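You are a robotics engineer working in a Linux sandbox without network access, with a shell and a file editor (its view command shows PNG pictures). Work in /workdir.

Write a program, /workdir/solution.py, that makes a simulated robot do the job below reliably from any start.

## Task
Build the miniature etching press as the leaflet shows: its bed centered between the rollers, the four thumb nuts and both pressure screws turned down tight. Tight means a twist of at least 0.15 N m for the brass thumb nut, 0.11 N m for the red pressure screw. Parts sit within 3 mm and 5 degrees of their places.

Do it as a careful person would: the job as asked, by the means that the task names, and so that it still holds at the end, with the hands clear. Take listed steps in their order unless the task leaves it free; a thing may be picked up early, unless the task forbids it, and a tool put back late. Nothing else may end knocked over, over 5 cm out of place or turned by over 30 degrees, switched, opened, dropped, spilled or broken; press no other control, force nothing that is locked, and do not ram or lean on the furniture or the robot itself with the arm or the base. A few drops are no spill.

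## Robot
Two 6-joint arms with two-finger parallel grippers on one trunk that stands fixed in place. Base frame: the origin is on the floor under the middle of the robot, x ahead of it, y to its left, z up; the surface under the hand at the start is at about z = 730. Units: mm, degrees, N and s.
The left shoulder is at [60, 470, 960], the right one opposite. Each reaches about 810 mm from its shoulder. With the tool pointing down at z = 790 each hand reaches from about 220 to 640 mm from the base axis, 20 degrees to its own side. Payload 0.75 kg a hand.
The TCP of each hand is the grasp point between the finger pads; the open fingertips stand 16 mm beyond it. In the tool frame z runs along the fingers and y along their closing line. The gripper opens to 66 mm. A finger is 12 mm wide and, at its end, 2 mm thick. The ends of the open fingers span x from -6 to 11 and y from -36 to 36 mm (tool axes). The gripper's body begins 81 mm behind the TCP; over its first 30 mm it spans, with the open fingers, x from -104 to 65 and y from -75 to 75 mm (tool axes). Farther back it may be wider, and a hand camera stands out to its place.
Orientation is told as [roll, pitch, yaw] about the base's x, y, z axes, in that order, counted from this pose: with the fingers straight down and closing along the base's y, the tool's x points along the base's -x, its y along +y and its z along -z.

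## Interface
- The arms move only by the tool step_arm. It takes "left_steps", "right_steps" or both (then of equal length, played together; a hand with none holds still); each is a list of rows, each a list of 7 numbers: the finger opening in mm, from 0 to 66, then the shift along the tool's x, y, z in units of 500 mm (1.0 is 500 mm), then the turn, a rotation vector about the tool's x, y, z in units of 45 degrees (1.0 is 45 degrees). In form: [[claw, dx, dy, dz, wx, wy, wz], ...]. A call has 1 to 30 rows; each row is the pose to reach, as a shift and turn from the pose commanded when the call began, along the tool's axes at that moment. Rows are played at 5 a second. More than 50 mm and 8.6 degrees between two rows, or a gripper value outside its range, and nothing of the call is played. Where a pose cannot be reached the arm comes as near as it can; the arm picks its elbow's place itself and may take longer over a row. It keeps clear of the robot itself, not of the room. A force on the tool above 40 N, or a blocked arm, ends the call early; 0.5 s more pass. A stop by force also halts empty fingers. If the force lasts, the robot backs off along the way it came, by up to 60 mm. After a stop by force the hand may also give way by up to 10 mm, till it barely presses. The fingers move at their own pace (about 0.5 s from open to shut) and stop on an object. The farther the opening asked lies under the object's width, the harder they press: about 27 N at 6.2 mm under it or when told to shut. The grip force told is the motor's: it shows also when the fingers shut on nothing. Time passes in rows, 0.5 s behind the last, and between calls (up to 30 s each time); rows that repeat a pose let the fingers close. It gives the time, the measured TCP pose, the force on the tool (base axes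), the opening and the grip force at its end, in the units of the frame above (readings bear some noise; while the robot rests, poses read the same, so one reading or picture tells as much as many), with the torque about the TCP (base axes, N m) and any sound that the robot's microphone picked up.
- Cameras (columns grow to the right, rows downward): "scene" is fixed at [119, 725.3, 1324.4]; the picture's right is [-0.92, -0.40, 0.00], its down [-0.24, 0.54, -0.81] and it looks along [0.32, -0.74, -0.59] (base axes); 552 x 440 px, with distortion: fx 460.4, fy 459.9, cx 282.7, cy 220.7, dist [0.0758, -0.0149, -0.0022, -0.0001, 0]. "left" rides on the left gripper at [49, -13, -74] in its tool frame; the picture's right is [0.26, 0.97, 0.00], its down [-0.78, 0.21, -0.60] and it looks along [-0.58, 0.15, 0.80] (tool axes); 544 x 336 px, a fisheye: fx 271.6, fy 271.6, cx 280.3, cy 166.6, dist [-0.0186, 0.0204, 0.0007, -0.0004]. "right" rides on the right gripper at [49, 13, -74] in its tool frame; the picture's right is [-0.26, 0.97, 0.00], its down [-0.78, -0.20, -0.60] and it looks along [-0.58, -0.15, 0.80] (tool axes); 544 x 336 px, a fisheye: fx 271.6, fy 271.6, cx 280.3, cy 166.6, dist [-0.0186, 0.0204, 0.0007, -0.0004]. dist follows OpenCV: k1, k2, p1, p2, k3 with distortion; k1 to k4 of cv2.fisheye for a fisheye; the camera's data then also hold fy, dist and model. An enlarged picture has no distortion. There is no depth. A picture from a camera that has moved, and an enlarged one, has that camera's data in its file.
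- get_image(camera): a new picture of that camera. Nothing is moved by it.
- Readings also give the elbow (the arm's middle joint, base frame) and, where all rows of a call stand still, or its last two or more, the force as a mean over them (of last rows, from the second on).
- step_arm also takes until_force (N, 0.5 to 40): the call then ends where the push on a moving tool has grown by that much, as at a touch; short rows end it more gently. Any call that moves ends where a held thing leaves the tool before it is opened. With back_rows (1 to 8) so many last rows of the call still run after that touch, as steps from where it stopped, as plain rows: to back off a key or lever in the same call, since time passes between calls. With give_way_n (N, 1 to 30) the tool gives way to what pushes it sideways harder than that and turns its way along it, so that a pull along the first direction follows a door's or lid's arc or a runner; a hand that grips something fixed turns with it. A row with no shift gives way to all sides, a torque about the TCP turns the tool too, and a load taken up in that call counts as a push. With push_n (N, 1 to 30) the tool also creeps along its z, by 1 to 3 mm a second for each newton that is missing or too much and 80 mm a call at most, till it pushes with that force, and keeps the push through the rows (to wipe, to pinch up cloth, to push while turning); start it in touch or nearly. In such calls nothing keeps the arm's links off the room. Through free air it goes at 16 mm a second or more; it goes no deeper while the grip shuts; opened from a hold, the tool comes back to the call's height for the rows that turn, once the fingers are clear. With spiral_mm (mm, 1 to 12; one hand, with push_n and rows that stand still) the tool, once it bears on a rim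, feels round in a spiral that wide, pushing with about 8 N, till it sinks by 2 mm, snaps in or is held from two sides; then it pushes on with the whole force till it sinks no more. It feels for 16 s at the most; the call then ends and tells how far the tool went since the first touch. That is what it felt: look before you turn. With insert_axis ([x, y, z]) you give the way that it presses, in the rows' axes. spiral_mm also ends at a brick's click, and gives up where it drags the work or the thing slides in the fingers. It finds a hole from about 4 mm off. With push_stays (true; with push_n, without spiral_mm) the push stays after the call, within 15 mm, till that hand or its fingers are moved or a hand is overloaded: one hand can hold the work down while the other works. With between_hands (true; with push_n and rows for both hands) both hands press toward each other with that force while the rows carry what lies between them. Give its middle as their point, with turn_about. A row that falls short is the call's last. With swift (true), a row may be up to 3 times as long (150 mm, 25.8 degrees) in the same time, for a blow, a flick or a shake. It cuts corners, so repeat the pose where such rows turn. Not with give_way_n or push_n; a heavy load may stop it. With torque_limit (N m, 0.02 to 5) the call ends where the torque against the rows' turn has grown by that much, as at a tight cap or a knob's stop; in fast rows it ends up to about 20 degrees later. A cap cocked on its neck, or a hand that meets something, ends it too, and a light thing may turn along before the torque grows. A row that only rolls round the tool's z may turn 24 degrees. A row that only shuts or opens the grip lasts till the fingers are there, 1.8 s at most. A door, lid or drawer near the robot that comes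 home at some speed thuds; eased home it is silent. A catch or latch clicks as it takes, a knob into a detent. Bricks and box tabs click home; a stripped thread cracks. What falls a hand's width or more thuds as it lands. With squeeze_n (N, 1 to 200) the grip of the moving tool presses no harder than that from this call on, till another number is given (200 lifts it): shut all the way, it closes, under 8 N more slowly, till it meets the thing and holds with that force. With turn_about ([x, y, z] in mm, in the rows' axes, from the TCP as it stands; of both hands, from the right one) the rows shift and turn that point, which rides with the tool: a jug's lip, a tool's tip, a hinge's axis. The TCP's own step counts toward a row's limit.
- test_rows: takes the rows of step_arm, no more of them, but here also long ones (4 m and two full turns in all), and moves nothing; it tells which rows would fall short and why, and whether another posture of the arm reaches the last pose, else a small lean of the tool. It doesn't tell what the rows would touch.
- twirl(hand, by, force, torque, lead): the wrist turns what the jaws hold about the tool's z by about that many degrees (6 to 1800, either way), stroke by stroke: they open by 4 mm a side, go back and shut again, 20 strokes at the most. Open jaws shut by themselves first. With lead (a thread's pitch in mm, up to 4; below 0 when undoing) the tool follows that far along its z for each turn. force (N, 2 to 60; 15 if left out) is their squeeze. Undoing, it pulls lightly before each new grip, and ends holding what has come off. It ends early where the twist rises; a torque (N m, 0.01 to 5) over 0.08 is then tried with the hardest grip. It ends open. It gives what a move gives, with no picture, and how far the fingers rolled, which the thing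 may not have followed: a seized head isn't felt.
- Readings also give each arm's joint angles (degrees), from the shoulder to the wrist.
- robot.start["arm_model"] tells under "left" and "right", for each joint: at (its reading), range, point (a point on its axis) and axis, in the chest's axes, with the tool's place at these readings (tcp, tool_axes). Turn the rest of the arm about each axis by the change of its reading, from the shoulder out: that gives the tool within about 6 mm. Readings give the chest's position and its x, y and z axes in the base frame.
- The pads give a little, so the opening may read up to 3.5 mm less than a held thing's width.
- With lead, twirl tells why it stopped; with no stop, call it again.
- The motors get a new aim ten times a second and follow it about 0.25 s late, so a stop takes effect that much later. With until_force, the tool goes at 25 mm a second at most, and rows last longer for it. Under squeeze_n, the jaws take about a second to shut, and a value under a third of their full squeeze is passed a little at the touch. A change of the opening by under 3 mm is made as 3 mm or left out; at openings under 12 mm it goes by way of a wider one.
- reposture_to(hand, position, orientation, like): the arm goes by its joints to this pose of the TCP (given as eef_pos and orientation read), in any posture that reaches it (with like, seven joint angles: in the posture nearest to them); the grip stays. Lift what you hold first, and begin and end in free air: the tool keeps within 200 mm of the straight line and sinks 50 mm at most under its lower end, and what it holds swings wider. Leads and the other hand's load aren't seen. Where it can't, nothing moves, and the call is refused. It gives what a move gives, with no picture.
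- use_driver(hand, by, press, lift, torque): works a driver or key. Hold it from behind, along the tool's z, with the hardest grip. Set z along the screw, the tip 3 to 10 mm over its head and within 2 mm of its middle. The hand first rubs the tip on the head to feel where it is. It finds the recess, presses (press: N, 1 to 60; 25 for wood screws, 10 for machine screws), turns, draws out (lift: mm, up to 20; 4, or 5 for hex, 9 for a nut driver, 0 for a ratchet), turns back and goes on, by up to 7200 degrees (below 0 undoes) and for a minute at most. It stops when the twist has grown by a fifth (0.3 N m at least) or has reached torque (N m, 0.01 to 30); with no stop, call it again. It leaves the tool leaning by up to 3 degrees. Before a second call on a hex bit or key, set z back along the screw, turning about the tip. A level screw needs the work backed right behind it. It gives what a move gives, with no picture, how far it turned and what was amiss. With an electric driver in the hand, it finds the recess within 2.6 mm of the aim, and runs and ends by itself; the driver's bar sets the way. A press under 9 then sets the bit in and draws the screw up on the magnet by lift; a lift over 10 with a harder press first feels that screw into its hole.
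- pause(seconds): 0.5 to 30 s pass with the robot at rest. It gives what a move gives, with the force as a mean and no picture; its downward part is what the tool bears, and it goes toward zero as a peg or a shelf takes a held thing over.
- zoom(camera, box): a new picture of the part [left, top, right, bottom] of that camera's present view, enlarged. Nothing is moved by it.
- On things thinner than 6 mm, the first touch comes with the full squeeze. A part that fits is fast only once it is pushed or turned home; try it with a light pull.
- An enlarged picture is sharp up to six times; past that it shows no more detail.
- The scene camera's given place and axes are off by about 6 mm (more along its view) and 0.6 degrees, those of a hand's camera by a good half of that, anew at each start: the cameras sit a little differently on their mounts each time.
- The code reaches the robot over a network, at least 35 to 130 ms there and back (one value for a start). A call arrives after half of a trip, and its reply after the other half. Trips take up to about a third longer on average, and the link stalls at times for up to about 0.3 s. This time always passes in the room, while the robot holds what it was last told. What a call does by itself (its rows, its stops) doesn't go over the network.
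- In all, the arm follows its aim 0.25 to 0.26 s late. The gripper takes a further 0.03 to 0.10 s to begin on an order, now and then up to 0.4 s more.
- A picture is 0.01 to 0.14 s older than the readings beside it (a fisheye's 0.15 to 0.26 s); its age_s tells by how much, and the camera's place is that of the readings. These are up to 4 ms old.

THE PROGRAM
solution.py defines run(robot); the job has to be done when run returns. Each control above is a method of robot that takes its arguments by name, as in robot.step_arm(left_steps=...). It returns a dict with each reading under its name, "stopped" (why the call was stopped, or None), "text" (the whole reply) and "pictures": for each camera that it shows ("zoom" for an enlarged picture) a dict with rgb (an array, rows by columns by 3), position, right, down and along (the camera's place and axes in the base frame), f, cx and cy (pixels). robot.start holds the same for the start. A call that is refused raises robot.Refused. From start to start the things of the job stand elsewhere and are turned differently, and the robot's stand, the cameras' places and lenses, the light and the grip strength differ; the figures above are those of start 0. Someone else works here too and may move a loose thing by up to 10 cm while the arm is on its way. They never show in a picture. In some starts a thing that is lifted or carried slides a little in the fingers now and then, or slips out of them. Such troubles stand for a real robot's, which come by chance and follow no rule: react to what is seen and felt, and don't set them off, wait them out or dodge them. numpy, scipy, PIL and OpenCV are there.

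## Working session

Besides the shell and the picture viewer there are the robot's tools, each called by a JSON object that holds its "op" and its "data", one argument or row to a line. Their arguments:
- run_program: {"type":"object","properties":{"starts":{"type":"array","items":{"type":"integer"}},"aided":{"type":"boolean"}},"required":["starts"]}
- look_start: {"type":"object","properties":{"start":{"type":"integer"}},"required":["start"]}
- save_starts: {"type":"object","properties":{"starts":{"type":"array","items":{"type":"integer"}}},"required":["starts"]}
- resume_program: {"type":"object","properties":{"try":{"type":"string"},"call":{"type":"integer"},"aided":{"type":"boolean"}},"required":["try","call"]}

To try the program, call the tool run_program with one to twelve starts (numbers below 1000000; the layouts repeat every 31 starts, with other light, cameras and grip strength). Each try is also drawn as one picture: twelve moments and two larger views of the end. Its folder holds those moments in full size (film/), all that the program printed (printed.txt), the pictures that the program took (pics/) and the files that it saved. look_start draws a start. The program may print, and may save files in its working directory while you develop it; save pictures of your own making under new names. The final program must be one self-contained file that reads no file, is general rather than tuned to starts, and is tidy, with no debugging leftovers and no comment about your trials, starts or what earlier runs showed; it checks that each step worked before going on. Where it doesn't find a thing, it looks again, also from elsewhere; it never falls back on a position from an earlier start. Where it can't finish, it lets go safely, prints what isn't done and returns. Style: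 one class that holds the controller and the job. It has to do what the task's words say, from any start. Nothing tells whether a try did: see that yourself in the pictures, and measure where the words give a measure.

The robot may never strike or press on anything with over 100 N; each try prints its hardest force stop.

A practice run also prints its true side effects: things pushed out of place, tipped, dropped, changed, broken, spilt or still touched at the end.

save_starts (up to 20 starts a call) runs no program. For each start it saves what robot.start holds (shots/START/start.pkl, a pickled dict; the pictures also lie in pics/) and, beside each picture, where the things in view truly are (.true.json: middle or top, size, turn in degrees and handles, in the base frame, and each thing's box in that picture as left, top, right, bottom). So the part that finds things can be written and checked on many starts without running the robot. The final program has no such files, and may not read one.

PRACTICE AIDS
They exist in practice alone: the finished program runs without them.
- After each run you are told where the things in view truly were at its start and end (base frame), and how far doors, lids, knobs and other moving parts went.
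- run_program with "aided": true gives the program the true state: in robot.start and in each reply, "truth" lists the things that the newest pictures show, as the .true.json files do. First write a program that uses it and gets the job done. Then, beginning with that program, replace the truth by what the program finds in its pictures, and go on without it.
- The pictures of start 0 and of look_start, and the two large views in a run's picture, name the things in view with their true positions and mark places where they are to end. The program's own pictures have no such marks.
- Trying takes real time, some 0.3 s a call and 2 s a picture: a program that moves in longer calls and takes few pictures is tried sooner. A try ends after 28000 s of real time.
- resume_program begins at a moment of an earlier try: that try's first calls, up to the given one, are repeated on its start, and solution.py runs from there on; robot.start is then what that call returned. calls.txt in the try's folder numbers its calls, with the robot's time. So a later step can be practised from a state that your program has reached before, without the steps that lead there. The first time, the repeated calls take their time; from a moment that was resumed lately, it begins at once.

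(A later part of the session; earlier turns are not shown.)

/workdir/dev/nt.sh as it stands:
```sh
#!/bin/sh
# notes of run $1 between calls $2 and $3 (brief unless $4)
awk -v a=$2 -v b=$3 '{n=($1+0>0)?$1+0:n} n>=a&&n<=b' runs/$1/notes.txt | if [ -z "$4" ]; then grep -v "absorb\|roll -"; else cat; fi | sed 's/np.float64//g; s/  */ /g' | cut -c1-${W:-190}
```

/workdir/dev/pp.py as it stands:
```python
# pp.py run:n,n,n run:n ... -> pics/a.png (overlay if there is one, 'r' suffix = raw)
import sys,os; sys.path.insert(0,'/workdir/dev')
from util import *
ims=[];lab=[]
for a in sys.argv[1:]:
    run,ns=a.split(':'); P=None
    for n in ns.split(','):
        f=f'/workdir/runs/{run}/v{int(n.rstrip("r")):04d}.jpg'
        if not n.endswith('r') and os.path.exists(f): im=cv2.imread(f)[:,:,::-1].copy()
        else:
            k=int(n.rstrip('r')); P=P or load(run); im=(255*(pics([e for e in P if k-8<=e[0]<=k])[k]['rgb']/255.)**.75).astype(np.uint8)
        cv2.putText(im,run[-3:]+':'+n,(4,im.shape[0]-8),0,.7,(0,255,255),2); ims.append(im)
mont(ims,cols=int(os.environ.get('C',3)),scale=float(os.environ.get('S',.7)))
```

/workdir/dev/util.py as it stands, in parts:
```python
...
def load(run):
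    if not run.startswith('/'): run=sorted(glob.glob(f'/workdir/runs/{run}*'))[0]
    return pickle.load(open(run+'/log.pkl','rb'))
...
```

```bash
cd /workdir; cat src/c_vis.py; sed -n 150,305p src/b_shape.py
```

```text
# ---------------------------------------------------------------- pictures (points are in the camera's axes)

def make_view(picture):
    told = shift(*picture['position'])
    told[:3, :3] = Rotation.from_matrix(np.array([picture[k] for k in ('right', 'down', 'along')]).T).as_matrix()
    rgb = np.ascontiguousarray(picture['rgb'])
    r, g, b = np.moveaxis(np.log(cv2.GaussianBlur(rgb.astype(np.float32), (0, 0), .8) + 14), 2, 0)
    return Record(rgb=rgb, told=told, size=np.array(rgb.shape[1::-1]), tone=np.dstack([(r + g + b) / 3, 1.2 * (r - g), .9 * (b - g)]),
                  f=np.array([picture['f'], picture.get('fy', picture['f'])]), centre=np.array([picture['cx'], picture['cy']]),
                  fisheye=np.r_[picture['dist'][::-1], 1] if picture.get('model') == 'fisheye' else None, responses={})


def project(view, points):
    p = np.atleast_2d(points)
    if view.fisheye is None:
        return p[:, :2] / np.maximum(p[:, 2:], 1.) * view.f + view.centre
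    r = np.hypot(p[:, 0], p[:, 1]) + 1e-9
    t = np.arctan2(r, p[:, 2])
    return p[:, :2] * (t * np.polyval(view.fisheye, t * t) / r)[:, None] * view.f + view.centre


def rays(view, pixels):
    xy = (np.atleast_2d(pixels) - view.centre) / view.f
    if view.fisheye is None:
        return unit(np.c_[xy, np.ones(len(xy))])
    t = bent = np.linalg.norm(xy, axis=1, keepdims=True) + 1e-9
    for _ in range(5):
        t = bent / np.polyval(view.fisheye, t * t)
    return np.c_[xy / bent * np.sin(t), np.cos(t)]


def inside(view, pixels, margin=3):
    return ((pixels >= margin) & (pixels <= view.size - 1 - margin)).all(-1)


def visible(view, shape, pose, blockers, spacing=6.):
    """The edge points that the picture should show, their directions, and what share they are of the unhindered view."""
    eye = inv(pose)[:3, 3]
    step = float(2 ** (np.round(2 * np.log2(spacing * norm(pose[:3, 3]) / view.f[0])) / 2))
    points, ways = edges(shape, step, eye)
    facing = (np.abs((ways * unit(eye - points)).sum(1)) < .97) & ~hides(shape, points, eye, -.12)
    seen = apply(pose, points)
    keep = facing & inside(view, project(view, seen)) & (seen[:, 2] > 15)
    for other, place, grow in blockers:
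        back = inv(place)
        keep[keep] = ~hides(other, apply(back, seen[keep]), back[:3, 3], grow)
    return points[keep], ways[keep], keep.sum() / (facing.sum() + 1)


def normals_at(view, pose, points, ways):
    pixels = project(view, apply(pose, points))
    along = unit(project(view, apply(pose, points + .2 * ways)) - pixels)
    return pixels, np.c_[-along[:, 1], along[:, 0]]


def match(view, pixels, normals, reach):
    """For each edge point: how far along its normal the likeliest colour step lies, and how clear that step is."""
    offsets = np.arange(-np.ceil(reach) - 2, np.ceil(reach) + 2.1)
    profile = 0
    for side in (-1.5, 0, 1.5):
        at = (pixels[:, None] + normals[:, None] * offsets[:, None] + side * normals[:, None, ::-1] * [1, -1]).astype(np.float32)
        profile = profile + cv2.remap(view.tone, at[..., 0], at[..., 1], cv2.INTER_LINEAR, borderMode=cv2.BORDER_REPLICATE) / 3
    slope = np.linalg.norm(profile[:, 2:] - profile[:, :-2], axis=2) / 2
    left, mid, right = slope[:, :-2], slope[:, 1:-1], slope[:, 2:]
    peak = (mid >= left) & (mid > right) & (mid > .012)
    offset = np.where(peak, offsets[2:-2] + .5 * (left - right) / np.minimum(left - 2 * mid + right, -1e-9), 0)
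    trust = peak * np.minimum(mid / .07, 1) * (1 + np.minimum(mid, .3))
    best = np.argmax(trust / (1 + (offset / (.4 * reach)) ** 2), axis=1)
    return offset[np.arange(len(best)), best], trust[np.arange(len(best)), best]


def stiffness(slack, pose=np.eye(4)):
    """The weight of a prior, in the axes of a thing at pose, that is off by slack (shifts, then turns) in outer axes."""
    axes = np.kron(np.eye(2), pose[:3, :3])
    return axes.T @ np.diag(1 / np.array(slack, float) ** 2) @ axes


def fit(view, shape, pose, blockers, stiff, reaches, prior=None):
    """Refines a pose on the picture's edges, looking as many pixels to either side as reaches gives for each round."""
    prior, information = pose if prior is None else prior, stiff
    for turn, reach in enumerate(reaches):
        if turn % 2 == 0:
            points, ways, whole = visible(view, shape, pose, blockers)
        if len(points) < 12:
            return Record(pose=pose, score=0., points=points, whole=whole, information=information)
        pixels, normals = normals_at(view, pose, points, ways)
        offset, trust = match(view, pixels, normals, reach)
        goal = (pixels * normals).sum(1) + offset
        for _ in range(3):
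            place, *nudged = ((project(view, apply(pose @ n, points)) * normals).sum(1) for n in [np.eye(4), *NUDGES])
            jacobian = (np.array(nudged) - place).T / .01
            weight = .3 * trust / (1 + ((goal - place) / (.35 * reach)) ** 2) ** 2 * (2 / reach) ** 2
            information = jacobian.T @ (weight[:, None] * jacobian) + stiff
            pull = jacobian.T @ (weight * (goal - place)) - stiff @ untwist(inv(prior) @ pose)
            pose = pose @ twist(np.linalg.solve(information, pull))
    offset, trust = match(view, *normals_at(view, pose, points, ways), 3)
    score = float(np.mean(np.minimum(trust * 2, 1) * np.exp(-(offset / 2) ** 2)))
    return Record(pose=pose, score=score, points=points, whole=whole, information=information)


def polish(view, shape, found, blockers, stiff, enough=.8):
    """Tries to better a middling fit by starting anew from poses around it."""
    turn = min(160 / shape.radius, 8)
    for _ in range(3):
        if found.score > enough or not len(found.points):
            break
        centre = shift(*found.points.mean(0))
        fits = [fit(view, shape, found.pose @ centre @ twist(sign * size * row) @ inv(centre), blockers, stiff, (*reaches, 5, 3, 2, 2))
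                for row in np.diag([3, 3, 3, turn, turn, turn]) for sign in (-1, 1) for size, reaches in ((1, (12, 8)), (.6, ()))]
        best = max(fits, key=lambda other: other.score)
        if best.score < found.score + .02:
            break
        found = best
    return found


def responses(view, blur):
    """For eight edge directions: how near each pixel lies to such an edge."""
    if blur not in view.responses:
        gx, gy = (cv2.Sobel(view.tone, cv2.CV_32F, *d, scale=1 / 8) for d in ((1, 0), (0, 1)))
        xx, xy, yy = (gx * gx).sum(2), (gx * gy).sum(2), (gy * gy).sum(2)
        power = xx + yy + 1e-9
        strength = np.clip((np.sqrt(power) - .012) / .05, 0, 1)
        maps = []
        for k in range(8):
            c, s = np.cos(k * np.pi / 8), np.sin(k * np.pi / 8)
            layer = (strength * ((c * c * xx + 2 * c * s * xy + s * s * yy) / power) ** 6).astype(np.float32)
            maps.append(cv2.GaussianBlur(cv2.dilate(layer, np.ones((blur | 1,) * 2, np.uint8)), (0, 0), .6 * blur))
        view.responses[blur] = np.array(maps)
    return view.responses[blur]


def search(view, shape, poses, blockers, radius, blur=5, keep=3):
    """The best of the poses, each shifted across the line of sight by up to radius pixels."""
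    maps = np.pad(responses(view, blur), ((0, 0), (radius, radius), (radius, radius)))
    stride = max(1, blur * 3 // 4)
    grid = np.arange(-(radius // stride), radius // stride + 1) * stride
    found = []
    for pose in poses:
        points, ways, _ = visible(view, shape, pose, blockers, spacing=10.)
        if len(points) < 10:
            continue
        pixels, normals = normals_at(view, pose, points, ways)
        way = np.round(np.arctan2(normals[:, 1], normals[:, 0]) * 8 / np.pi).astype(int) % 8
        u, v = (np.round(pixels).astype(int) + radius).T
        score = maps[way[:, None, None], v[:, None, None] + grid[:, None], u[:, None, None] + grid].mean(0)
        dv, du = np.unravel_index(score.argmax(), score.shape)
        a, b = rays(view, [pixels.mean(0), pixels.mean(0) + [grid[du], grid[dv]]])
        found.append((score.max(), shift(*(b - a) * np.linalg.norm(apply(pose, points), axis=1).mean()) @ pose))
    return [pose for _, pose in sorted(found, key=lambda f: -f[0])[:keep]]


def colours(view, table):
    """A mask for each colour of the job, told from the table's own colour in this camera."""
    red, blue = view.tone[..., 1] - table[0], view.tone[..., 2] - table[1]
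    glare = (view.tone[..., 0] > 5.25) & (red > .06) & (red < .3) & (blue < 0)
    return {'table': (np.hypot(red, blue) < .065) & (view.tone[..., 0] > 3.9),
            'blue': (red < -.12) & (blue > .1),
            'brass': (blue < -.17) & (blue < -.85 * red) | glare,
            'wood': (red > .17) & (blue < -.3 * red) & (blue > -.85 * red) | glare,
            'orange': (red > .33) & (red < .85) & (blue > -.4 * red),
            'red': (red > .75) & (blue > -.3 * red),
            'grey': (np.hypot(red - .11, blue - .07) < .075) & (red + blue > .08)}


def share_on(mask, view, pose, points):
    """The share of a shape's points that fall on the mask."""
    u, v = np.clip(project(view, apply(pose, points)).round(), 0, view.size - 1).astype(int).T
    return mask[v, u].sum() / (len(points) + 1e-9)


def ground_points(view, camera, height=TABLE):
    """Where each pixel's ray meets the level at that height."""
    v, u = np.mgrid[:view.size[1], :view.size[0]]
    ways = rays(view, np.c_[u.ravel(), v.ravel()]) @ camera[:3, :3].T
    points = camera[:3, 3] + ways * ((height - camera[2, 3]) / np.minimum(ways[:, 2:], -.05))
    return points.reshape(*u.shape, 3)


def silhouette(view, shape, pose):
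    mask = np.zeros(view.size[::-1], np.uint8)
    for corners in shape.hulls:
        points = apply(pose, corners)
        if points[:, 2].min() > 5:
            cv2.fillConvexPoly(mask, cv2.convexHull(project(view, points).round().astype(np.int32)), 1)
    return mask > 0


def grown(mask, pixels):
    return cv2.dilate(mask.astype(np.uint8), cv2.getStructuringElement(cv2.MORPH_ELLIPSE, (2 * pixels + 1,) * 2)) > 0

def tip_shape(opening):
    """The tapering ends of both fingers, in the tool's axes."""
    pieces = []
    for side in (-1, 1):
        a, b = (finger_outline(up, -1.5 - .344 * up, 8.4 + .2 * up, side, opening) for up in (0, 42))
        window = [(finger_point(2.35, 18, side, opening, 0), finger_point(x, 42, side, opening, 0)) for x in (7.25, -6.05)]
        pieces.append(piece(a + b, [*zip(a, b), *window, (a[0], a[1]), (a[1], a[2])]))
    return join(*pieces)


@lru_cache(None)
def finger_shape(opening):
    levels = (42, -16, 17), (49, -18, 19), (56, -20, 26.5), (66, -23, 28.5), (80, -24, 17), (97, -22, 20)
    return join(tip_shape(opening), *(loft(finger_outline(*low, side, opening), finger_outline(*high, side, opening))
                                      for side in (-1, 1) for low, high in zip(levels, levels[1:])))


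@lru_cache(None)
def hand_shape(opening):
    """Fingers, their rail, the wrist, the camera and the housing opposite it."""
    return join(finger_shape(opening), block(-22, 22, -75, 75, -108, -81), block(-28, 28, -32, 32, -200, -108),
                block(40, 65, -23, 23, -94, -68), block(-104, -28, -28, 28, -155, -105))


@lru_cache(None)
def rest_shape(*cradles):
    """The rollers' rest, with a roller in each of the cradles that are given by their x."""
    return join(block(-62, 62, -58, 58, 0, 6), *(block(-55, 55, y - 3, y + 3, 6, 20) for y in (-43, 43)),
                *(block(x - 3.9, x + 3.9, y - 3, y + 3, 20, 26.6) for x in (-43.6, -24.4, 24.4, 43.6) for y in (-43, 43)),
                *(roller_shape(x < 0, x, CRADLE) for x in cradles))


def screw_block_shape():
    return join(block(-50, 50, -18, 18, 0, 22), *(ring((x, 0, 22), 3.6) for x in (-26, 26)))


def grasps(point, width, turn=0, tilts=(0,), cost=0., lead=3.4, deep=0., skews=(0,), roll=0):
    """Tool poses in a thing's axes with the fingertips at a point, closing along its y axis turned by `turn`.

    Fingers that come askew turn the thing square as they shut.
    """
    tools = [shift(*point) @ rot('z', turn) @ rot('x', roll) @ rot('y', tilt) @ DOWN @ rot('z', flip) @ shift(-lead, 0, deep - 16)
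             for tilt in tilts for flip in (0, 180)]
    return [Record(tool=rot('z', skew) @ tool, grip=inv(tool), width=width, cost=cost + abs(skew) / 3) for tool in tools for skew in skews]


def lying(height, axis='x', degrees=0.):
    return shift(z=height) @ rot(axis, degrees)


ALL_ROUND, HALF_TURN = range(0, 360, 10), [np.eye(4), rot('z', 180)]
SPINS, ROLLS = [rot('z', a) for a in range(0, 360, 15)], [rot('y', a) for a in ALL_ROUND]
LEANS, FROM_ABOVE, FROM_BELOW = (0, -10, 10, -20, 20), range(-50, 51, 10), range(130, 231, 10)

# The sorts of things. area: of its patch of colour in mm^2; middle: of that patch; alike: turns that leave it the same;
# rests: the ways it can lie, the usual one first; grasps: for putting it in place, the first also for turning it down;
# handles: only for moving it about;
# pinch: how far under its width the fingers shut to spin it; tight: the twist that it needs in N m.
FRAME = Record(name='frame', shape=frame_shape(), colour='blue', tint=.6, merit=.6, count=1, area=(9000, 60000), middle=(0, 0, 30),
               alike=HALF_TURN, rests=[lying(0)], grasps=[], handles=[])
LOWER = Record(name='lower bearing', shape=bearing_shape(8.9, 6.6, 5.4, 7.6, 13.8, 1), colour='brass', tint=.5, merit=.6, count=2,
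               area=(150, 1500), middle=(0, 0, 0), alike=HALF_TURN,
               rests=[lying(9), lying(9.5, 'x', 90), lying(14, 'y', 90), lying(9, 'x', 180)],
               grasps=grasps((0, 0, -5.5), 19, 0, (0, -10, 10)),
               handles=grasps((0, 0, -5), 19, 0, ALL_ROUND, skews=LEANS) + grasps((0, 7, 0), 27.8, 90, ALL_ROUND, 1, skews=LEANS))
UPPER = Record(name='upper bearing', shape=bearing_shape(10.9, 9.4, 5.55, 8.65, 16, -1), colour='grey', tint=.3, merit=.6, count=2,
               area=(200, 1700), middle=(0, 0, 0), alike=HALF_TURN,
               rests=[lying(11), lying(9.5, 'x', 90), lying(14, 'y', 90), lying(11, 'x', 180)],
               grasps=grasps((0, 0, 5), 19, 0, (0, -10, 10)),
               handles=grasps((0, 0, 5), 19, 0, ALL_ROUND, skews=LEANS) + grasps((0, 7, 0), 27.8, 90, ALL_ROUND, 1, skews=LEANS))
BRIDGE = Record(name='bridge', shape=bridge_shape(), colour='blue', tint=.6, merit=.6, count=2, area=(350, 2800), middle=(0, 0, 0),
                alike=HALF_TURN, rests=[lying(5), lying(8, 'x', 90), lying(8, 'x', 180)],
                grasps=grasps((0, 0, -1.5), 16, 0, (0, -10, 10)),
                handles=grasps((0, 0, 0), 16, 0, ALL_ROUND, skews=LEANS) + grasps((20, 0, 0), 16, 0, ALL_ROUND, .5)
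                + [grasp for x in (-17, 17) for grasp in grasps((x, -1.5, 0), 10, 0, FROM_ABOVE, roll=90)])
NUT = Record(name='thumb nut', shape=nut_shape(), colour='brass', tint=.6, merit=.45, count=4, area=(40, 800), middle=(0, 0, 0), alike=SPINS,
             rests=[lying(7), lying(8.6, 'x', 47), lying(9.7, 'x', 90), lying(7, 'x', 180)],
             grasps=grasps((0, 0, -1), 19.6, lead=1)[:1] + grasps((0, 0, 2), 19.6, 0, (10, 20, 30), 2, 2, 3),
             handles=grasps((0, 0, 2), 19.4, 0, ALL_ROUND, deep=3) + grasps((0, 0, .5), 19.4, 0, FROM_BELOW, 1, deep=2),
             pinch=5.5, tight=.15)
SCREW = Record(name='pressure screw', shape=screw_shape(), colour='red', tint=.5, merit=.45, count=2, area=(150, 1200), middle=(0, 0, 17),
               alike=SPINS, rests=[lying(28), lying(7.5, 'x', 73), lying(22, 'x', 180)],
               grasps=grasps((0, 0, 13), 25.6, lead=1)[:1] + grasps((0, 0, 16.5), 25.6, 0, (10, 20, 30), 2, 2, 4), pinch=4.3, tight=.11,
               handles=grasps((0, 0, 16.5), 25.4, 0, ALL_ROUND, deep=4.5) + grasps((0, 0, 18.5), 25.4, 0, ALL_ROUND, 3, deep=4)
               + grasps((0, -7, 17), 10, cost=10, roll=90) + grasps((0, 0, 6), 12, 0, FROM_BELOW, 5))
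WHEEL = Record(name='handwheel roller', shape=roller_shape(True), colour='red', tint=0., merit=.55, count=1, area=(300, 2200),
               middle=(0, -68, 0), alike=ROLLS, rests=[lying(15.6, 'x', -4.9)],
               grasps=grasps((0, -4, -4), 26, 90, LEANS), handles=grasps((0, -4, -4), 26, 90, FROM_ABOVE, skews=LEANS), cradle=-34)
ROLLER = Record(name='plain roller', shape=roller_shape(False), colour='grey', tint=0., merit=.6, count=1, area=(500, 3500),
                middle=(0, 0, 0), alike=ROLLS + [rot('z', 180) @ roll for roll in ROLLS], rests=[lying(13)],
                grasps=grasps((0, 0, -4), 26, 90, LEANS), handles=grasps((0, 0, -4), 26, 90, FROM_ABOVE, skews=LEANS), cradle=34)
BED = Record(name='bed', shape=join(block(-95, 95, -29, 29, -4, 4)), colour='orange', tint=.6, merit=.55, count=1, area=(5000, 16000),
             middle=(0, 0, 0), alike=HALF_TURN, rests=[lying(4)],
             grasps=grasps((53, 0, -1), 58, 0, (10, 20)) + grasps((85, 0, -1), 58, 0, (0, -10, 10, 20), 3),
             handles=[grasp for x in (0, 30, 55, 85) for grasp in grasps((x, 0, -1), 58, 0, FROM_ABOVE, x * x / 2000)])
REST = Record(name='roller rest', shape=rest_shape(), colour='wood', tint=.4, merit=.5, count=1, area=(2500, 20000), middle=(0, 0, 0),
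              alike=HALF_TURN, rests=HALF_TURN, grasps=[], handles=[])
BLOCK = Record(name='screw block', shape=screw_block_shape(), colour='wood', tint=.5, merit=.55, count=1, area=(900, 7000),
               middle=(0, 0, 15), alike=HALF_TURN, rests=[lying(0)], grasps=[], handles=[])
KINDS = FRAME, BED, BRIDGE, LOWER, UPPER, NUT, SCREW, WHEEL, ROLLER, BLOCK, REST


def seats(kind, places, height, entry, drop=0., slack=(2.4, 2.4, 2.4)):
    """Places in the frame's axes. A part first meets the frame at the height `entry`, is lowered till `drop` above its
    place, and counts as seated when seen within `slack` of it."""
    return [Record(kind=kind, pose=shift(x, y, height), entry=entry - height, drop=drop, slack=slack) for x, y in places]


MIDDLE, SIDES, STUDS = [(0, 0)], [(0, -42), (0, 42)], [(30, 42), (-30, 42), (30, -42), (-30, -42)]
LAID = (seats(LOWER, SIDES, 26.9, 91.2) + seats(WHEEL, MIDDLE, 29.6, 49) + seats(BED, MIDDLE, 47.2, 51.3, slack=(1.8, 2.4, 2.4))
        + seats(ROLLER, MIDDLE, 64.2, 66, 1, (3, 1.5, 7)) + seats(UPPER, SIDES, 67.6, 93.2, 12) + seats(BRIDGE, SIDES, 87.2, 109))
BED_SEAT, ROLLER_SEAT, FIRST_UPPER = LAID[3:6]
ROLLER_TOP = TABLE + 77.2
SCREWED = seats(NUT, STUDS, 99.1, 111, 7, (3, 3, 4)) + seats(SCREW, SIDES, 101, 117.2, 6.5, (3, 3, 5.3))
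HOLES = seats(SCREW, [(-26, 0), (26, 0)], 28, 44, 1)
TOPPLING = {BRIDGE.name: [lying(9.1, 'x', 42), lying(10.4, 'x', 130)], SCREW.name: [lying(16.5, 'x', 100)]}
PRESSES = grasps((0, 0, 10.9), 0, 0, (0, -10, 10)) + grasps((0, 0, 10.9), 0, 90, (0, -10, 10))
PLATFORM = join(block(-100, 185, -700, 700, 600, 843))


def a_thing(kind, pose, host=None):
    """A thing on the table, or one that rides on a host and has its pose given in the host's axes."""
    return Record(kind=kind, shape=kind.shape, pose=host.pose @ pose if host else pose, host=host, seat=pose if host else None, done=False)


def is_movable(thing):
    return bool(thing.kind.handles) and not thing.host


def home_side(kind):
    """The side whose arm usually handles that kind."""
    return 1 if kind in (LOWER, UPPER, BRIDGE, BED) else -1


def nearest_alike(kind, pose, other):
    """Of the poses that put a thing just where `pose` does, the one turned most like `other`."""
    if kind.alike is SPINS:
        return aligned(placed(other, pose[:3, 3]), UP, pose[:3, 2])
    if kind in (WHEEL, ROLLER):
        way = pose[:3, 1] * (np.sign(pose[:3, 1] @ other[:3, 1]) if kind is ROLLER else 1)
        return aligned(placed(other, pose[:3, 3]), [0, 1, 0], way)
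    return max((pose @ turn for turn in kind.alike), key=lambda p: np.trace(p[:3, :3].T @ other[:3, :3]))


def difference(kind, pose, other):
    """How far apart two poses of a thing are, in mm and degrees."""
    way = untwist(inv(nearest_alike(kind, pose, other)) @ other)
    return norm(way[:3]), norm(way[3:])


def is_home(pose, seat):
    """Whether a part with this pose in the frame's axes is in its place; the plain roller has to be so at both ends."""
    off = np.abs((pose - seat.pose)[:3, 3])
    if seat.kind is ROLLER:
        off[0] += 42 * abs(pose[0, 1])
    return np.linalg.norm(off / seat.slack, 4) < 1 and difference(seat.kind, pose, seat.pose)[1] < 3.5
```

```bash
cd /workdir; python3 - <<'E'
import pickle
st=pickle.load(open('shots/0/start.pkl','rb'))
for j in st['arm_model']['left']['joints'] if 'joints' in st['arm_model']['left'] else st['arm_model']['left']: print(j)
E
W=140 dev/nt.sh 051_start124 166 172; W=140 dev/nt.sh 051_start128 240 259;  W=140 dev/nt.sh 051_start132 258 264; W=140 dev/nt.sh 051_start145 233 290 | grep -v "hop\|rise\|sink"; W=140 dev/nt.sh 051_start145 741 771 | grep -v "hop\|rise\|sink"; W=140 dev/nt.sh 051_start132 488 492;
```

```text
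at
range
point
axis
slides
tcp
tool_axes
167 sink 6.7 short 3.9 moved [ 2.89 1.07 -2.82] F [-15.2, -4.9, 12.7]
171 rise 40 [ 4.7 0.28 42.16]
171 let go thumb nut [ 1.3 0.2 -1.7] [ 0.4 0. -0.5] [-0.2 0. 0.4] [ 4. 1.9 41.9]
172 see thumb nut s0.67 n424 t1.00 b0.00 [ 1.16 -0.8 -2.44 -0.37 0.4 -4.13]
172 put at [ 460. -400. 737.]
172 #### STATE thumb nut [([346.0, -213.0, 737.0], 0), ([358.0, -112.0, 737.0], 0), ([468.0, -84.0, 737.0], 0), ([462.0, -398.0, 737.0], 0)]
172 ==== MARK <lambda> t 194.4
172 -- take right thumb nut [ 345.57 -213.48 737. ] cost 0.0 tilt 0 t 194.4
243 rise 40 [ 4.25 -0. 42.41]
243 let go thumb nut [ 0.1 0. -0.1] [ 0.8 -0.4 -0.2] [ 0.7 0. -0.3] [ 4. 0.1 42.2]
244 see thumb nut s0.44 n304 t0.91 b0.03 [ 1.62 1.17 -14.39 4.32 0. -2.91]
244 put at [ 500. -460. 738.6]
244 #### STATE thumb nut [([259.0, -143.0, 737.0], 0), ([228.0, -66.0, 737.0], 0), ([316.0, -108.0, 737.0], 0), ([515.0, -459.0, 739.0], 47)
244 -- take right thumb nut [ 515.09 -458.97 738.6 ] cost 2.5 tilt 17 t 314.3
248 see thumb nut s0.45 n209 t1.00 b0.00 [ 1.5 1.37 -0.18 -0. 0.13 0.01]
250 hop err [-0.66 1.12 0.22] [-0.25 -0.07 -0.13] droop [ 0.04 0.38 0.51 0.62 0.47 -0.67]
251 NOT SEEN thumb nut s0.38 n375 t0.98 b0.01 [ 0.53 0.2 3.83 -2.7 2.06 2.35]
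251 !!!! FAILED RuntimeError('the thumb nut is not where it was') t 324.7 ['<lambda>', 'stand', 'relay', 'take', 'take', 'grip', 'close_in']
253 rise 4 [0.6 0.16 5.81]
255 rise 128 [ -0.15 -0.2 128.34]
259 id +thumb nut s0.64 n277 b0.00 i0.97 t1.00 w1.00 [ 511.93 -459.62 737. ]
259 #### STATE thumb nut [([259.0, -143.0, 737.0], 0), ([228.0, -66.0, 737.0], 0), ([316.0, -108.0, 737.0], 0), ([512.0, -460.0, 737.0], 0)]
259 ==== MARK <lambda> t 335.7
259 -- take right thumb nut [ 259.21 -143.06 737. ] cost 0.0 tilt 0 t 335.7
258 rise 40 [ 0.7 0.14 40.74]
258 let go thumb nut [0.3 0.1 0.1] [-0.1 -0.4 0. ] [0.1 0.8 0. ] [ 0.7 0.3 40.9]
259 NOT SEEN thumb nut s0.40 n301 t0.73 b0.25 [ 3.85 -0.85 -7.04 -6.29 6.87 -4.91]
259 put at [ 520. -480. 738.6]
264 id +thumb nut s0.60 n278 b0.01 i1.00 t0.95 w1.00 [ 524.63 -478.46 737. ]
264 #### STATE thumb nut [([388.0, -219.0, 737.0], 0), ([443.0, -412.0, 737.0], 0), ([448.0, -157.0, 737.0], 0), ([525.0, -478.0, 737.0], 0)
264 ==== MARK <lambda> t 318.9
264 -- take right thumb nut [ 387.84 -219.32 737. ] cost 0.0 tilt 0 t 318.9
237 id -thumb nut s0.53 n225 b0.21 i0.82 t0.79 w1.00 [ 505.58 -418.44 739.7 ]
241 id +thumb nut s0.44 n213 b0.24 i0.93 t0.72 w1.00 [ 504.25 -419.57 737. ]
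241 #### STATE thumb nut [([236.0, -139.0, 737.0], 0), ([247.0, -26.0, 739.0], 47), ([302.0, -145.0, 737.0], 0), ([504.0, -420.0, 737.0], 0)
241 -- take right thumb nut [247.12 -26.48 738.6 ] cost 6.0 tilt 12 t 285.7
244 see thumb nut s0.46 n212 t0.83 b0.16 [-1.58 0.45 -2.36 -8.93 -6.99 -6.66]
244 JUTS OUT thumb nut
244 !!!! FAILED RuntimeError('the thumb nut is not where it was') t 291.6 ['<lambda>', 'stand', 'relay', 'take', 'take', 'grip', 'close_in']
251 id +thumb nut s0.86 n305 b0.00 i0.98 t1.00 w1.00 [248.46 -25.54 737. ]
251 #### STATE thumb nut [([236.0, -139.0, 737.0], 0), ([302.0, -145.0, 737.0], 0), ([504.0, -420.0, 737.0], 0), ([248.0, -26.0, 737.0], 0)]
251 ==== MARK <lambda> t 299.5
251 -- take right thumb nut [ 236.38 -138.5 737. ] cost 0.2 tilt 0 t 299.5
255 see thumb nut s0.87 n195 t1.00 b0.00 [ 0.23 -5.43 -0.44 -0.4 -0.07 -0.01]
258 see thumb nut s0.71 n424 t0.97 b0.00 [ 0.6 0.4 0.46 -0.12 0.25 0.02]
260 see thumb nut s0.72 n424 t0.98 b0.00 [-0.24 0.05 0.13 -0.61 0.18 0.04]
262 see thumb nut s0.71 n424 t0.99 b0.00 [ 0.06 0.06 -0.04 -0.25 0.13 -0.16]
267 held thumb nut s0.76 n355 change [-0.42 0.01 -0.02 0.34 0.28 0. ] pos [ 2.87 0.01 14.18] w 18.6
272 #### TUMBLED thumb nut
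272 ==== MARK <lambda> t 333.3
277 id +thumb nut s0.62 n159 b0.21 i0.83 t0.78 w0.99 [ 433.13 -349.42 739.7 ]
277 #### STATE thumb nut [([302.0, -145.0, 737.0], 0), ([504.0, -420.0, 737.0], 0), ([248.0, -26.0, 737.0], 0), ([433.0, -349.0, 740.0], 90)
277 -- take right thumb nut [ 433.13 -349.42 739.7 ] cost 30.5 tilt 10 t 337.2
280 see thumb nut s0.63 n163 t0.79 b0.21 [ 0.38 2.09 -0.96 -0.42 0.15 0. ]
280 JUTS OUT thumb nut
280 !!!! FAILED RuntimeError('the thumb nut is not where it was') t 340.6 ['<lambda>', 'stand', 'relay', 'take', 'take', 'grip', 'close_in']
287 id +thumb nut s0.63 n219 b0.22 i0.84 t0.78 w1.00 [ 430.39 -348.81 739.7 ]
287 #### STATE thumb nut [([302.0, -145.0, 737.0], 0), ([504.0, -420.0, 737.0], 0), ([248.0, -26.0, 737.0], 0), ([430.0, -349.0, 740.0], 90)
287 -- take right thumb nut [ 430.39 -348.81 739.7 ] cost 28.9 tilt 18 t 347.6
290 see thumb nut s0.64 n233 t0.91 b0.06 [-1.01 -1.14 1.49 0.77 0.03 0. ]
290 JUTS OUT thumb nut
290 !!!! FAILED RuntimeError('the thumb nut is not where it was') t 353.1 ['<lambda>', 'stand', 'relay', 'take', 'take', 'grip', 'close_in']
745 id +upper bea s0.84 n374 b0.07 i1.00 t0.80 w1.00 [450.5 489.19 739.5 ]
745 #### STATE upper bearing [([582.0, 290.0, 741.0], 0), ([451.0, 489.0, 740.0], 90)] TRUE [((453.0, 491.0, 740.0), 90), ((585.0, 291.0, 74
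745 -- take left upper bearing [450.5 489.19 739.5 ] cost 14.8 tilt 40 t 986.4
748 see upper bearing s0.84 n414 t0.89 b0.01 [-3.81 1.91 -3.75 0.46 0.18 0.27]
748 JUTS OUT upper bearing
748 !!!! FAILED RuntimeError('the upper bearing is not where it was') t 991.9 ['<lambda>', 'stand', 'relay', 'take', 'take', 'grip', 'close_
755 id +upper bea s0.83 n370 b0.19 i0.93 t0.85 w1.00 [452.87 491.07 739.5 ]
755 #### STATE upper bearing [([582.0, 290.0, 741.0], 0), ([453.0, 491.0, 740.0], 90)] TRUE [((453.0, 491.0, 740.0), 90), ((585.0, 291.0, 74
755 -- take left upper bearing [452.87 491.07 739.5 ] cost 14.9 tilt 40 t 999.9
758 see upper bearing s0.85 n399 t0.87 b0.01 [-1.07 2.67 -2.55 0.59 -0.68 -1.23]
758 JUTS OUT upper bearing
758 !!!! FAILED RuntimeError('the upper bearing is not where it was') t 1005.4 ['<lambda>', 'stand', 'relay', 'take', 'take', 'grip', 'close
764 see frame s0.88 n725 t0.93 b0.00 [ 6.12 -3.47 1.17 -0.4 -0.54 8.55]
768 id +upper bea s0.87 n410 b0.04 i0.94 t1.00 w1.00 [448.25 489.74 739.5 ]
768 #### STATE upper bearing [([582.0, 290.0, 741.0], 0), ([448.0, 490.0, 740.0], 90)] TRUE [((453.0, 491.0, 740.0), 90), ((585.0, 291.0, 74
768 -- take left upper bearing [448.25 489.74 739.5 ] cost 14.7 tilt 40 t 1017.0
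771 see upper bearing s0.85 n411 t0.92 b0.00 [-1.41 1.98 -8.3 0.75 1.09 -0.27]
771 JUTS OUT upper bearing
771 !!!! FAILED RuntimeError('the upper bearing is not where it was') t 1022.7 ['<lambda>', 'stand', 'relay', 'take', 'take', 'grip', 'close
771 #### GAVE UP upper bearing the upper bearing is not where it was
492 id +upper bea s0.77 n403 b0.06 i0.97 t0.92 w1.00 [327.82 327.1 741. ]
492 #### STATE upper bearing [([534.0, -36.0, 741.0], 0), ([328.0, 327.0, 741.0], 0)] TRUE [((322.0, 337.0, 741.0), 180), ((533.0, -29.0, 74
492 ==== MARK <lambda> t 643.0
492 -- take right upper bearing [533.82 -36.46 741. ] cost 3.6 tilt 20 t 643.0
```

```bash
cd /workdir; C=4 S=.6 python3 dev/pp.py 051_start124:172,172r 051_start128:259r,248r 051_start145:241,280,290,290r 051_start145:748,748r 051_start132:492,492r; W=120 dev/nt.sh 051_start124 535 645 | grep "id \|see" | head -20
```

```text
540 id -upper bea s0.85 n415 b0.00 i1.00 t0.82 w0.97 [461.65 311.3 739.5 ]
544 id -upper bea s0.79 n517 b0.05 i1.00 t0.73 w0.95 [463.58 310.76 739.5 ]
548 id -upper bea s0.79 n553 b0.02 i1.00 t0.73 w0.97 [460.08 313.54 739.5 ]
556 id -upper bea s0.14 n51 b0.76 i0.00 t0.00 w0.98 [ 311.56 -108.15 741. ]
557 id -upper bea s0.81 n476 b0.01 i1.00 t0.67 w0.88 [462.31 310.7 739.5 ]
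564 id -upper bea s0.78 n261 b0.01 i1.00 t0.77 w0.95 [461.05 313.37 739.5 ]
586 id -upper bea s0.83 n154 b0.00 i1.00 t0.71 w0.90 [463.94 316.04 739.5 ]
590 id -upper bea s0.84 n381 b0.00 i1.00 t0.73 w0.94 [462.94 309.62 739.5 ]
595 id -upper bea s0.84 n393 b0.01 i1.00 t0.74 w0.97 [466.02 311.74 739.5 ]
619 id +upper bea s0.86 n455 b0.00 i0.93 t0.59 w1.00 [378.98 202.05 741. ]
620 id -upper bea s0.29 n52 b0.38 i0.00 t0.00 w0.96 [ 529.61 -196.8 741. ]
628 id -upper bea s0.78 n422 b0.04 i1.00 t0.69 w1.00 [462.41 315.48 739.5 ]
```

View /workdir/pics/a.png

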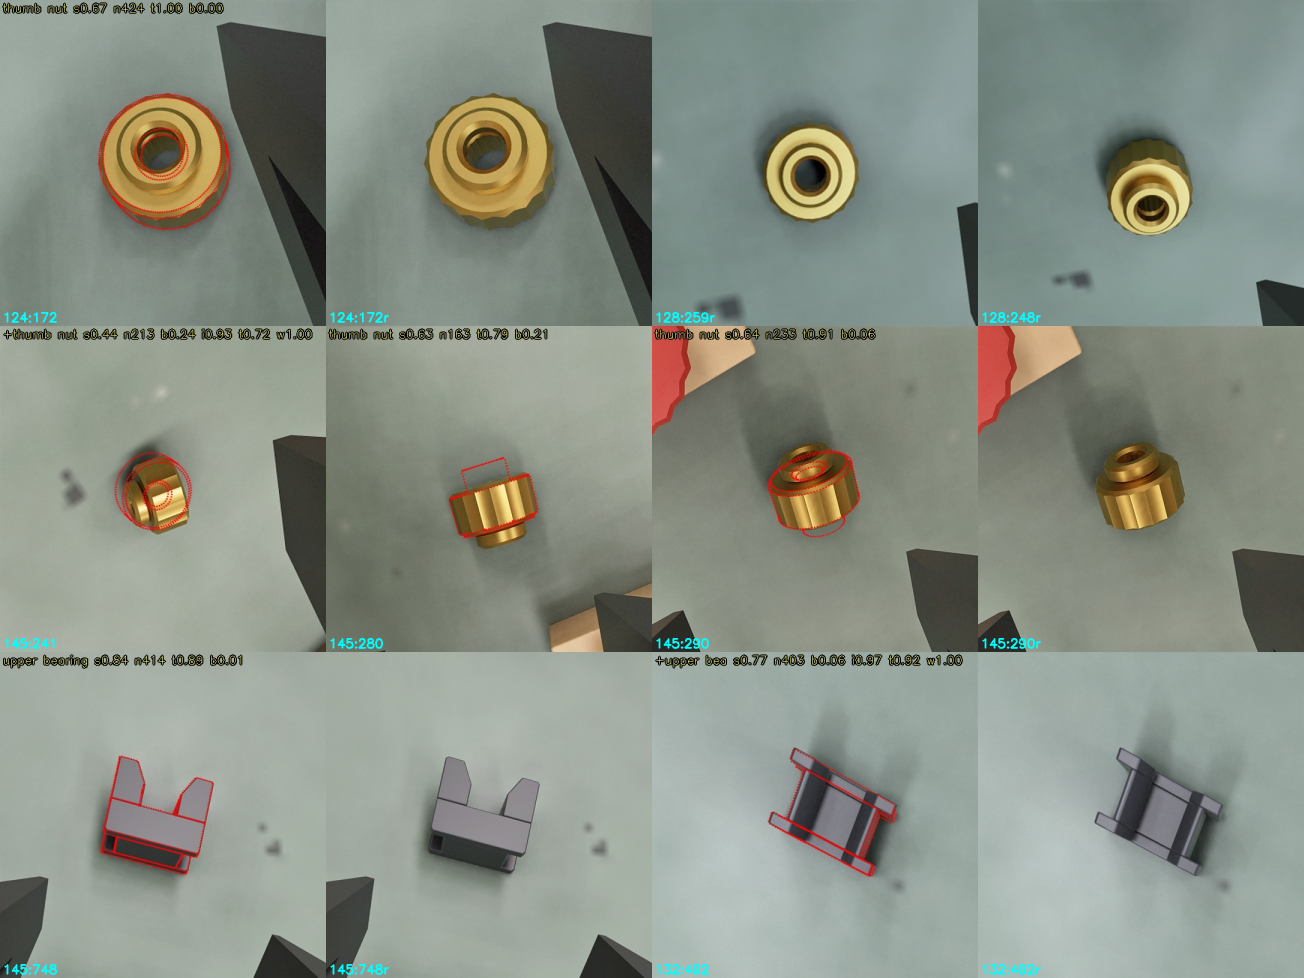

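```bash
cd /workdir; cat dev/replay.py; cat dev/util.py; sed -n 1,135p src/b_shape.py
```

```text
"""Offline robot that replays a log (same call sequence) for perception debugging."""
import pickle,cv2,numpy as np,glob
class Refused(Exception): pass
class Replay:
    Refused=Refused
    def __init__(s,run):
        s.L=pickle.load(open(glob.glob(f'/workdir/runs/{run}*')[0]+'/log.pkl','rb'));s.i=0;s.start=s.out(s.L[0])
    def out(s,e):
        d=dict(e[3]);d['pictures']={c:{**p,'rgb':cv2.imdecode(p['png'],1)[:,:,::-1]} for c,p in d['pics'].items()};return d
    def __getattr__(s,name):
        def f(**kw):
            s.i+=1;e=s.L[s.i];assert e[1]==name,(s.i,e[1],name);return s.out(e)
        return f
import pickle,cv2,numpy as np,glob
def load(run):
    if not run.startswith('/'): run=sorted(glob.glob(f'/workdir/runs/{run}*'))[0]
    return pickle.load(open(run+'/log.pkl','rb'))
def pics(L):
    out={};last=None
    for e in L:
        n,name,kw,d,c=e[:5]
        if 'left_eef_pos' in d: last=d
        for k,p in d['pics'].items():
            if 'png' not in p: continue
            p=dict(p);p['rgb']=cv2.imdecode(p['png'],1)[:,:,::-1];p['cam']=kw.get('camera',k);p['read']=last;p['cmd']=c;p['n']=n
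            out[n if n else k]=p
    return out
def mont(ims,out='/workdir/pics/a.png',cols=3,scale=1,labels=None,gamma=1):
    ims=[cv2.resize(np.ascontiguousarray(i),None,fx=scale,fy=scale,interpolation=cv2.INTER_AREA if scale<1 else cv2.INTER_CUBIC) for i in ims]
    w=max(i.shape[1] for i in ims);h=max(i.shape[0] for i in ims);rows=(len(ims)+cols-1)//cols
    M=np.zeros((h*rows,w*cols,3),np.uint8)
    for k,i in enumerate(ims):
        if gamma!=1: i=(255*(i/255.)**gamma).astype(np.uint8)
        if labels is not None: cv2.putText(i,str(labels[k]),(4,18),0,.6,(255,255,0),2)
        M[k//cols*h:k//cols*h+i.shape[0],k%cols*w:k%cols*w+i.shape[1]]=i
    cv2.imwrite(out,M[:,:,::-1])
def draw(v,items,im=None,scale=1):
    """items: (shape,pose,blockers)"""
    from geo import apply
    im=(255*(v.rgb/255.)**.7).astype(np.uint8) if im is None else im
    if scale!=1: im=cv2.resize(im,None,fx=scale,fy=scale,interpolation=cv2.INTER_CUBIC)
    for k,(s,T,bl) in enumerate(items):
        p,w=v.visible(s,T,bl,spacing=4/scale**.5)
        if len(p)==0: continue
        for u in (v.project(apply(T,p))+.5)*scale-.5:
            cv2.circle(im,(int(u[0]*16),int(u[1]*16)),10,[(255,0,0),(255,255,0),(255,0,255),(0,255,0),(0,255,255)][k%5],-1,cv2.LINE_AA,4)
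    return im

# ---------------------------------------------------------------- shapes made of convex pieces

def piece(corners=None, lines=(), rings=(), rods=()):
    hulls = [] if corners is None else [np.asarray(corners, float)]
    return Record(hulls=hulls, solids=[np.unique(ConvexHull(h).equations.round(5), axis=0) for h in hulls],
                  lines=list(lines), rings=list(rings), rods=list(rods))


def join(*pieces):
    shape = Record(**{key: sum((getattr(p, key) for p in pieces), []) for key in ('hulls', 'solids', 'lines', 'rings', 'rods')})
    shape.corners, shape.samples = np.concatenate(shape.hulls), {}
    shape.radius = np.linalg.norm(shape.corners, axis=1).max()
    return shape


def loft(a, b):
    """The solid between two outlines with matching corners."""
    a, b = np.array(a, float), np.array(b, float)
    return piece(np.r_[a, b], [line for i in range(len(a)) for line in ((a[i], a[i - 1]), (b[i], b[i - 1]), (a[i], b[i]))])


def prism(outline, y0, y1):
    return loft(*([(x, y, z) for x, z in outline] for y in (y0, y1)))


def block(x0, x1, y0, y1, z0, z1):
    return prism([(x0, z0), (x1, z0), (x1, z1), (x0, z1)], y0, y1)


def circle(centre, axis, radius):
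    u = unit(np.cross(axis, [1, .1, .2])) * radius
    return np.array(centre, float), u, np.cross(unit(axis), u)


def ring(centre, radius):
    return piece(rings=[circle(centre, UP, radius)])


def rod(a, b, radius, rims=(0, 1)):
    a, b = np.array(a, float), np.array(b, float)
    _, u, v = circle(a, b - a, radius)
    t = np.arange(16)[:, None] * np.pi / 8
    rim = np.cos(t) * u + np.sin(t) * v
    return piece(np.r_[a + rim, b + rim], rings=[((a, b)[i], u, v) for i in rims], rods=[(a, b, radius)])


def spaced(a, b, step):
    n = int(norm(b - a) / step + .5)
    return a + (b - a) * ((np.arange(n) + .75) / (n + .5))[:, None]


def edges(shape, step, eye=None):
    """Points on a shape's edges, and on the outlines of its rods as seen from eye, with their directions."""
    if step not in shape.samples:
        points = [spaced(a, b, step) for a, b in shape.lines]
        ways = [np.tile(unit(b - a), (len(p), 1)) for p, (a, b) in zip(points, shape.lines)]
        for centre, u, v in shape.rings:
            n = max(10, int(2 * np.pi * norm(u) / step))
            t = np.arange(n)[:, None] * 2 * np.pi / n
            points.append(centre + np.cos(t) * u + np.sin(t) * v)
            ways.append(unit(np.cos(t) * v - np.sin(t) * u))
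        shape.samples[step] = np.concatenate(points), np.concatenate(ways)
    points, ways = ([part] for part in shape.samples[step])
    for a, b, radius in shape.rods if eye is not None else ():
        axis, spine = unit(b - a), spaced(a, b, step)
        out = eye - a - axis * ((eye - a) @ axis)
        c = min(radius / (norm(out) + 1e-9), 1.)
        for s in (-1, 1):
            points.append(spine + radius * (c * unit(out) + s * np.sqrt(1 - c * c) * np.cross(axis, unit(out))))
            ways.append(np.tile(axis, (len(spine), 1)))
    return np.concatenate(points), np.concatenate(ways)


def hides(shape, points, eye, grow):
    """Which of the points the shape, grown by so much, hides from eye (all in its own axes)."""
    hidden = np.zeros(len(points), bool)
    for planes in shape.solids:
        near = points @ planes[:, :3].T + planes[:, 3] - grow
        slope = planes[:, :3] @ eye + planes[:, 3] - grow - near
        cut = -near / np.where(np.abs(slope) < 1e-9, 1e-9, slope)
        hidden |= np.where(slope < 0, cut, 0).max(1) < np.where(slope >= 0, cut, 1).min(1)
    return hidden


def gap(a, pose_a, b, pose_b, enough=25.):
    """About how much room there is between two shapes; below zero they overlap."""
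    room = enough
    for first, second, into in ((a, b, inv(pose_b) @ pose_a), (b, a, inv(pose_a) @ pose_b)):
        points = apply(into, np.r_[first.corners, edges(first, 4.)[0]])
        points = points[((points > second.corners.min(0) - room) & (points < second.corners.max(0) + room)).all(1)]
        for planes in second.solids if len(points) else ():
            room = min(room, (points @ planes[:, :3].T + planes[:, 3]).max(1).min())
    return room


CRADLE = 25.


def frame_shape():
    pieces = [block(-85, 85, -60, 60, 0, 9.5)]
    for y in (-1, 1):
        pieces.append(block(-10.6, 10.6, y * 36.2, y * 48, 9.5, 17.9))
        for x in (-1, 1):
            pieces += [prism([(x * 10.6, 9.5), (x * 48, 9.5), (x * 40, 82.2), (x * 10.6, 82.2)], y * 36.2, y * 48),
                       rod((x * 30, y * 42, 82.2), (x * 30, y * 42, 103), 2.9, rims=(0,)), ring((x * 30, y * 42, 104), 2.2),
                       block(x * 62.9, x * 73.6, y * 29.5, y * 35.7, 9.5, 47.2)]
    return join(*pieces, *(block(x * 62.2, x * 74, -29.5, 29.5, 9.5, 43.2) for x in (-1, 1)))


def bearing_shape(half, floor, throat, mouth, flare, up):
    """A flanged U whose mouth points along up * z; floor and flare are heights from its back."""
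    back, top = -up * half, up * half
    pieces = []
    for y0, y1, x in ((-9.5, -6.5, 13.9), (6.5, 9.5, 13.9), (-6.5, 6.5, 10.)):
        pieces.append(block(-x, x, y0, y1, back, back + up * floor))
        pieces += [prism([(s * throat, back + up * floor), (s * x, back + up * floor), (s * x, top), (s * mouth, top),
                          (s * throat, back + up * flare)], y0, y1) for s in (-1, 1)]
    return join(*pieces)


def bridge_shape():
    return join(block(-42, 42, -8, 8, -5, 4.9), rod((0, 0, 4.9), (0, 0, 8.1), 6.8), ring((0, 0, 8.1), 2.75),
                ring((0, 0, 8.1), 4.05), *(ring((x, 0, z), 3.43) for x in (-30, 30) for z in (-5, 4.9)))


def nut_shape():
    return join(rod((0, 0, -7), (0, 0, -2), 5.25, rims=(0,)), rod((0, 0, -2), (0, 0, 6.2), 10.),
                ring((0, 0, 7), 9.2), ring((0, 0, 7), 4.12), ring((0, 0, 6.2), 3.3))


def screw_shape():
    return join(rod((0, 0, -22), (0, 0, -6), 3., rims=(0,)), rod((0, 0, -6), (0, 0, 12), 6., rims=(0,)),
                rod((0, 0, 12), (0, 0, 21.1), 13.), ring((0, 0, 22), 12.13))
```

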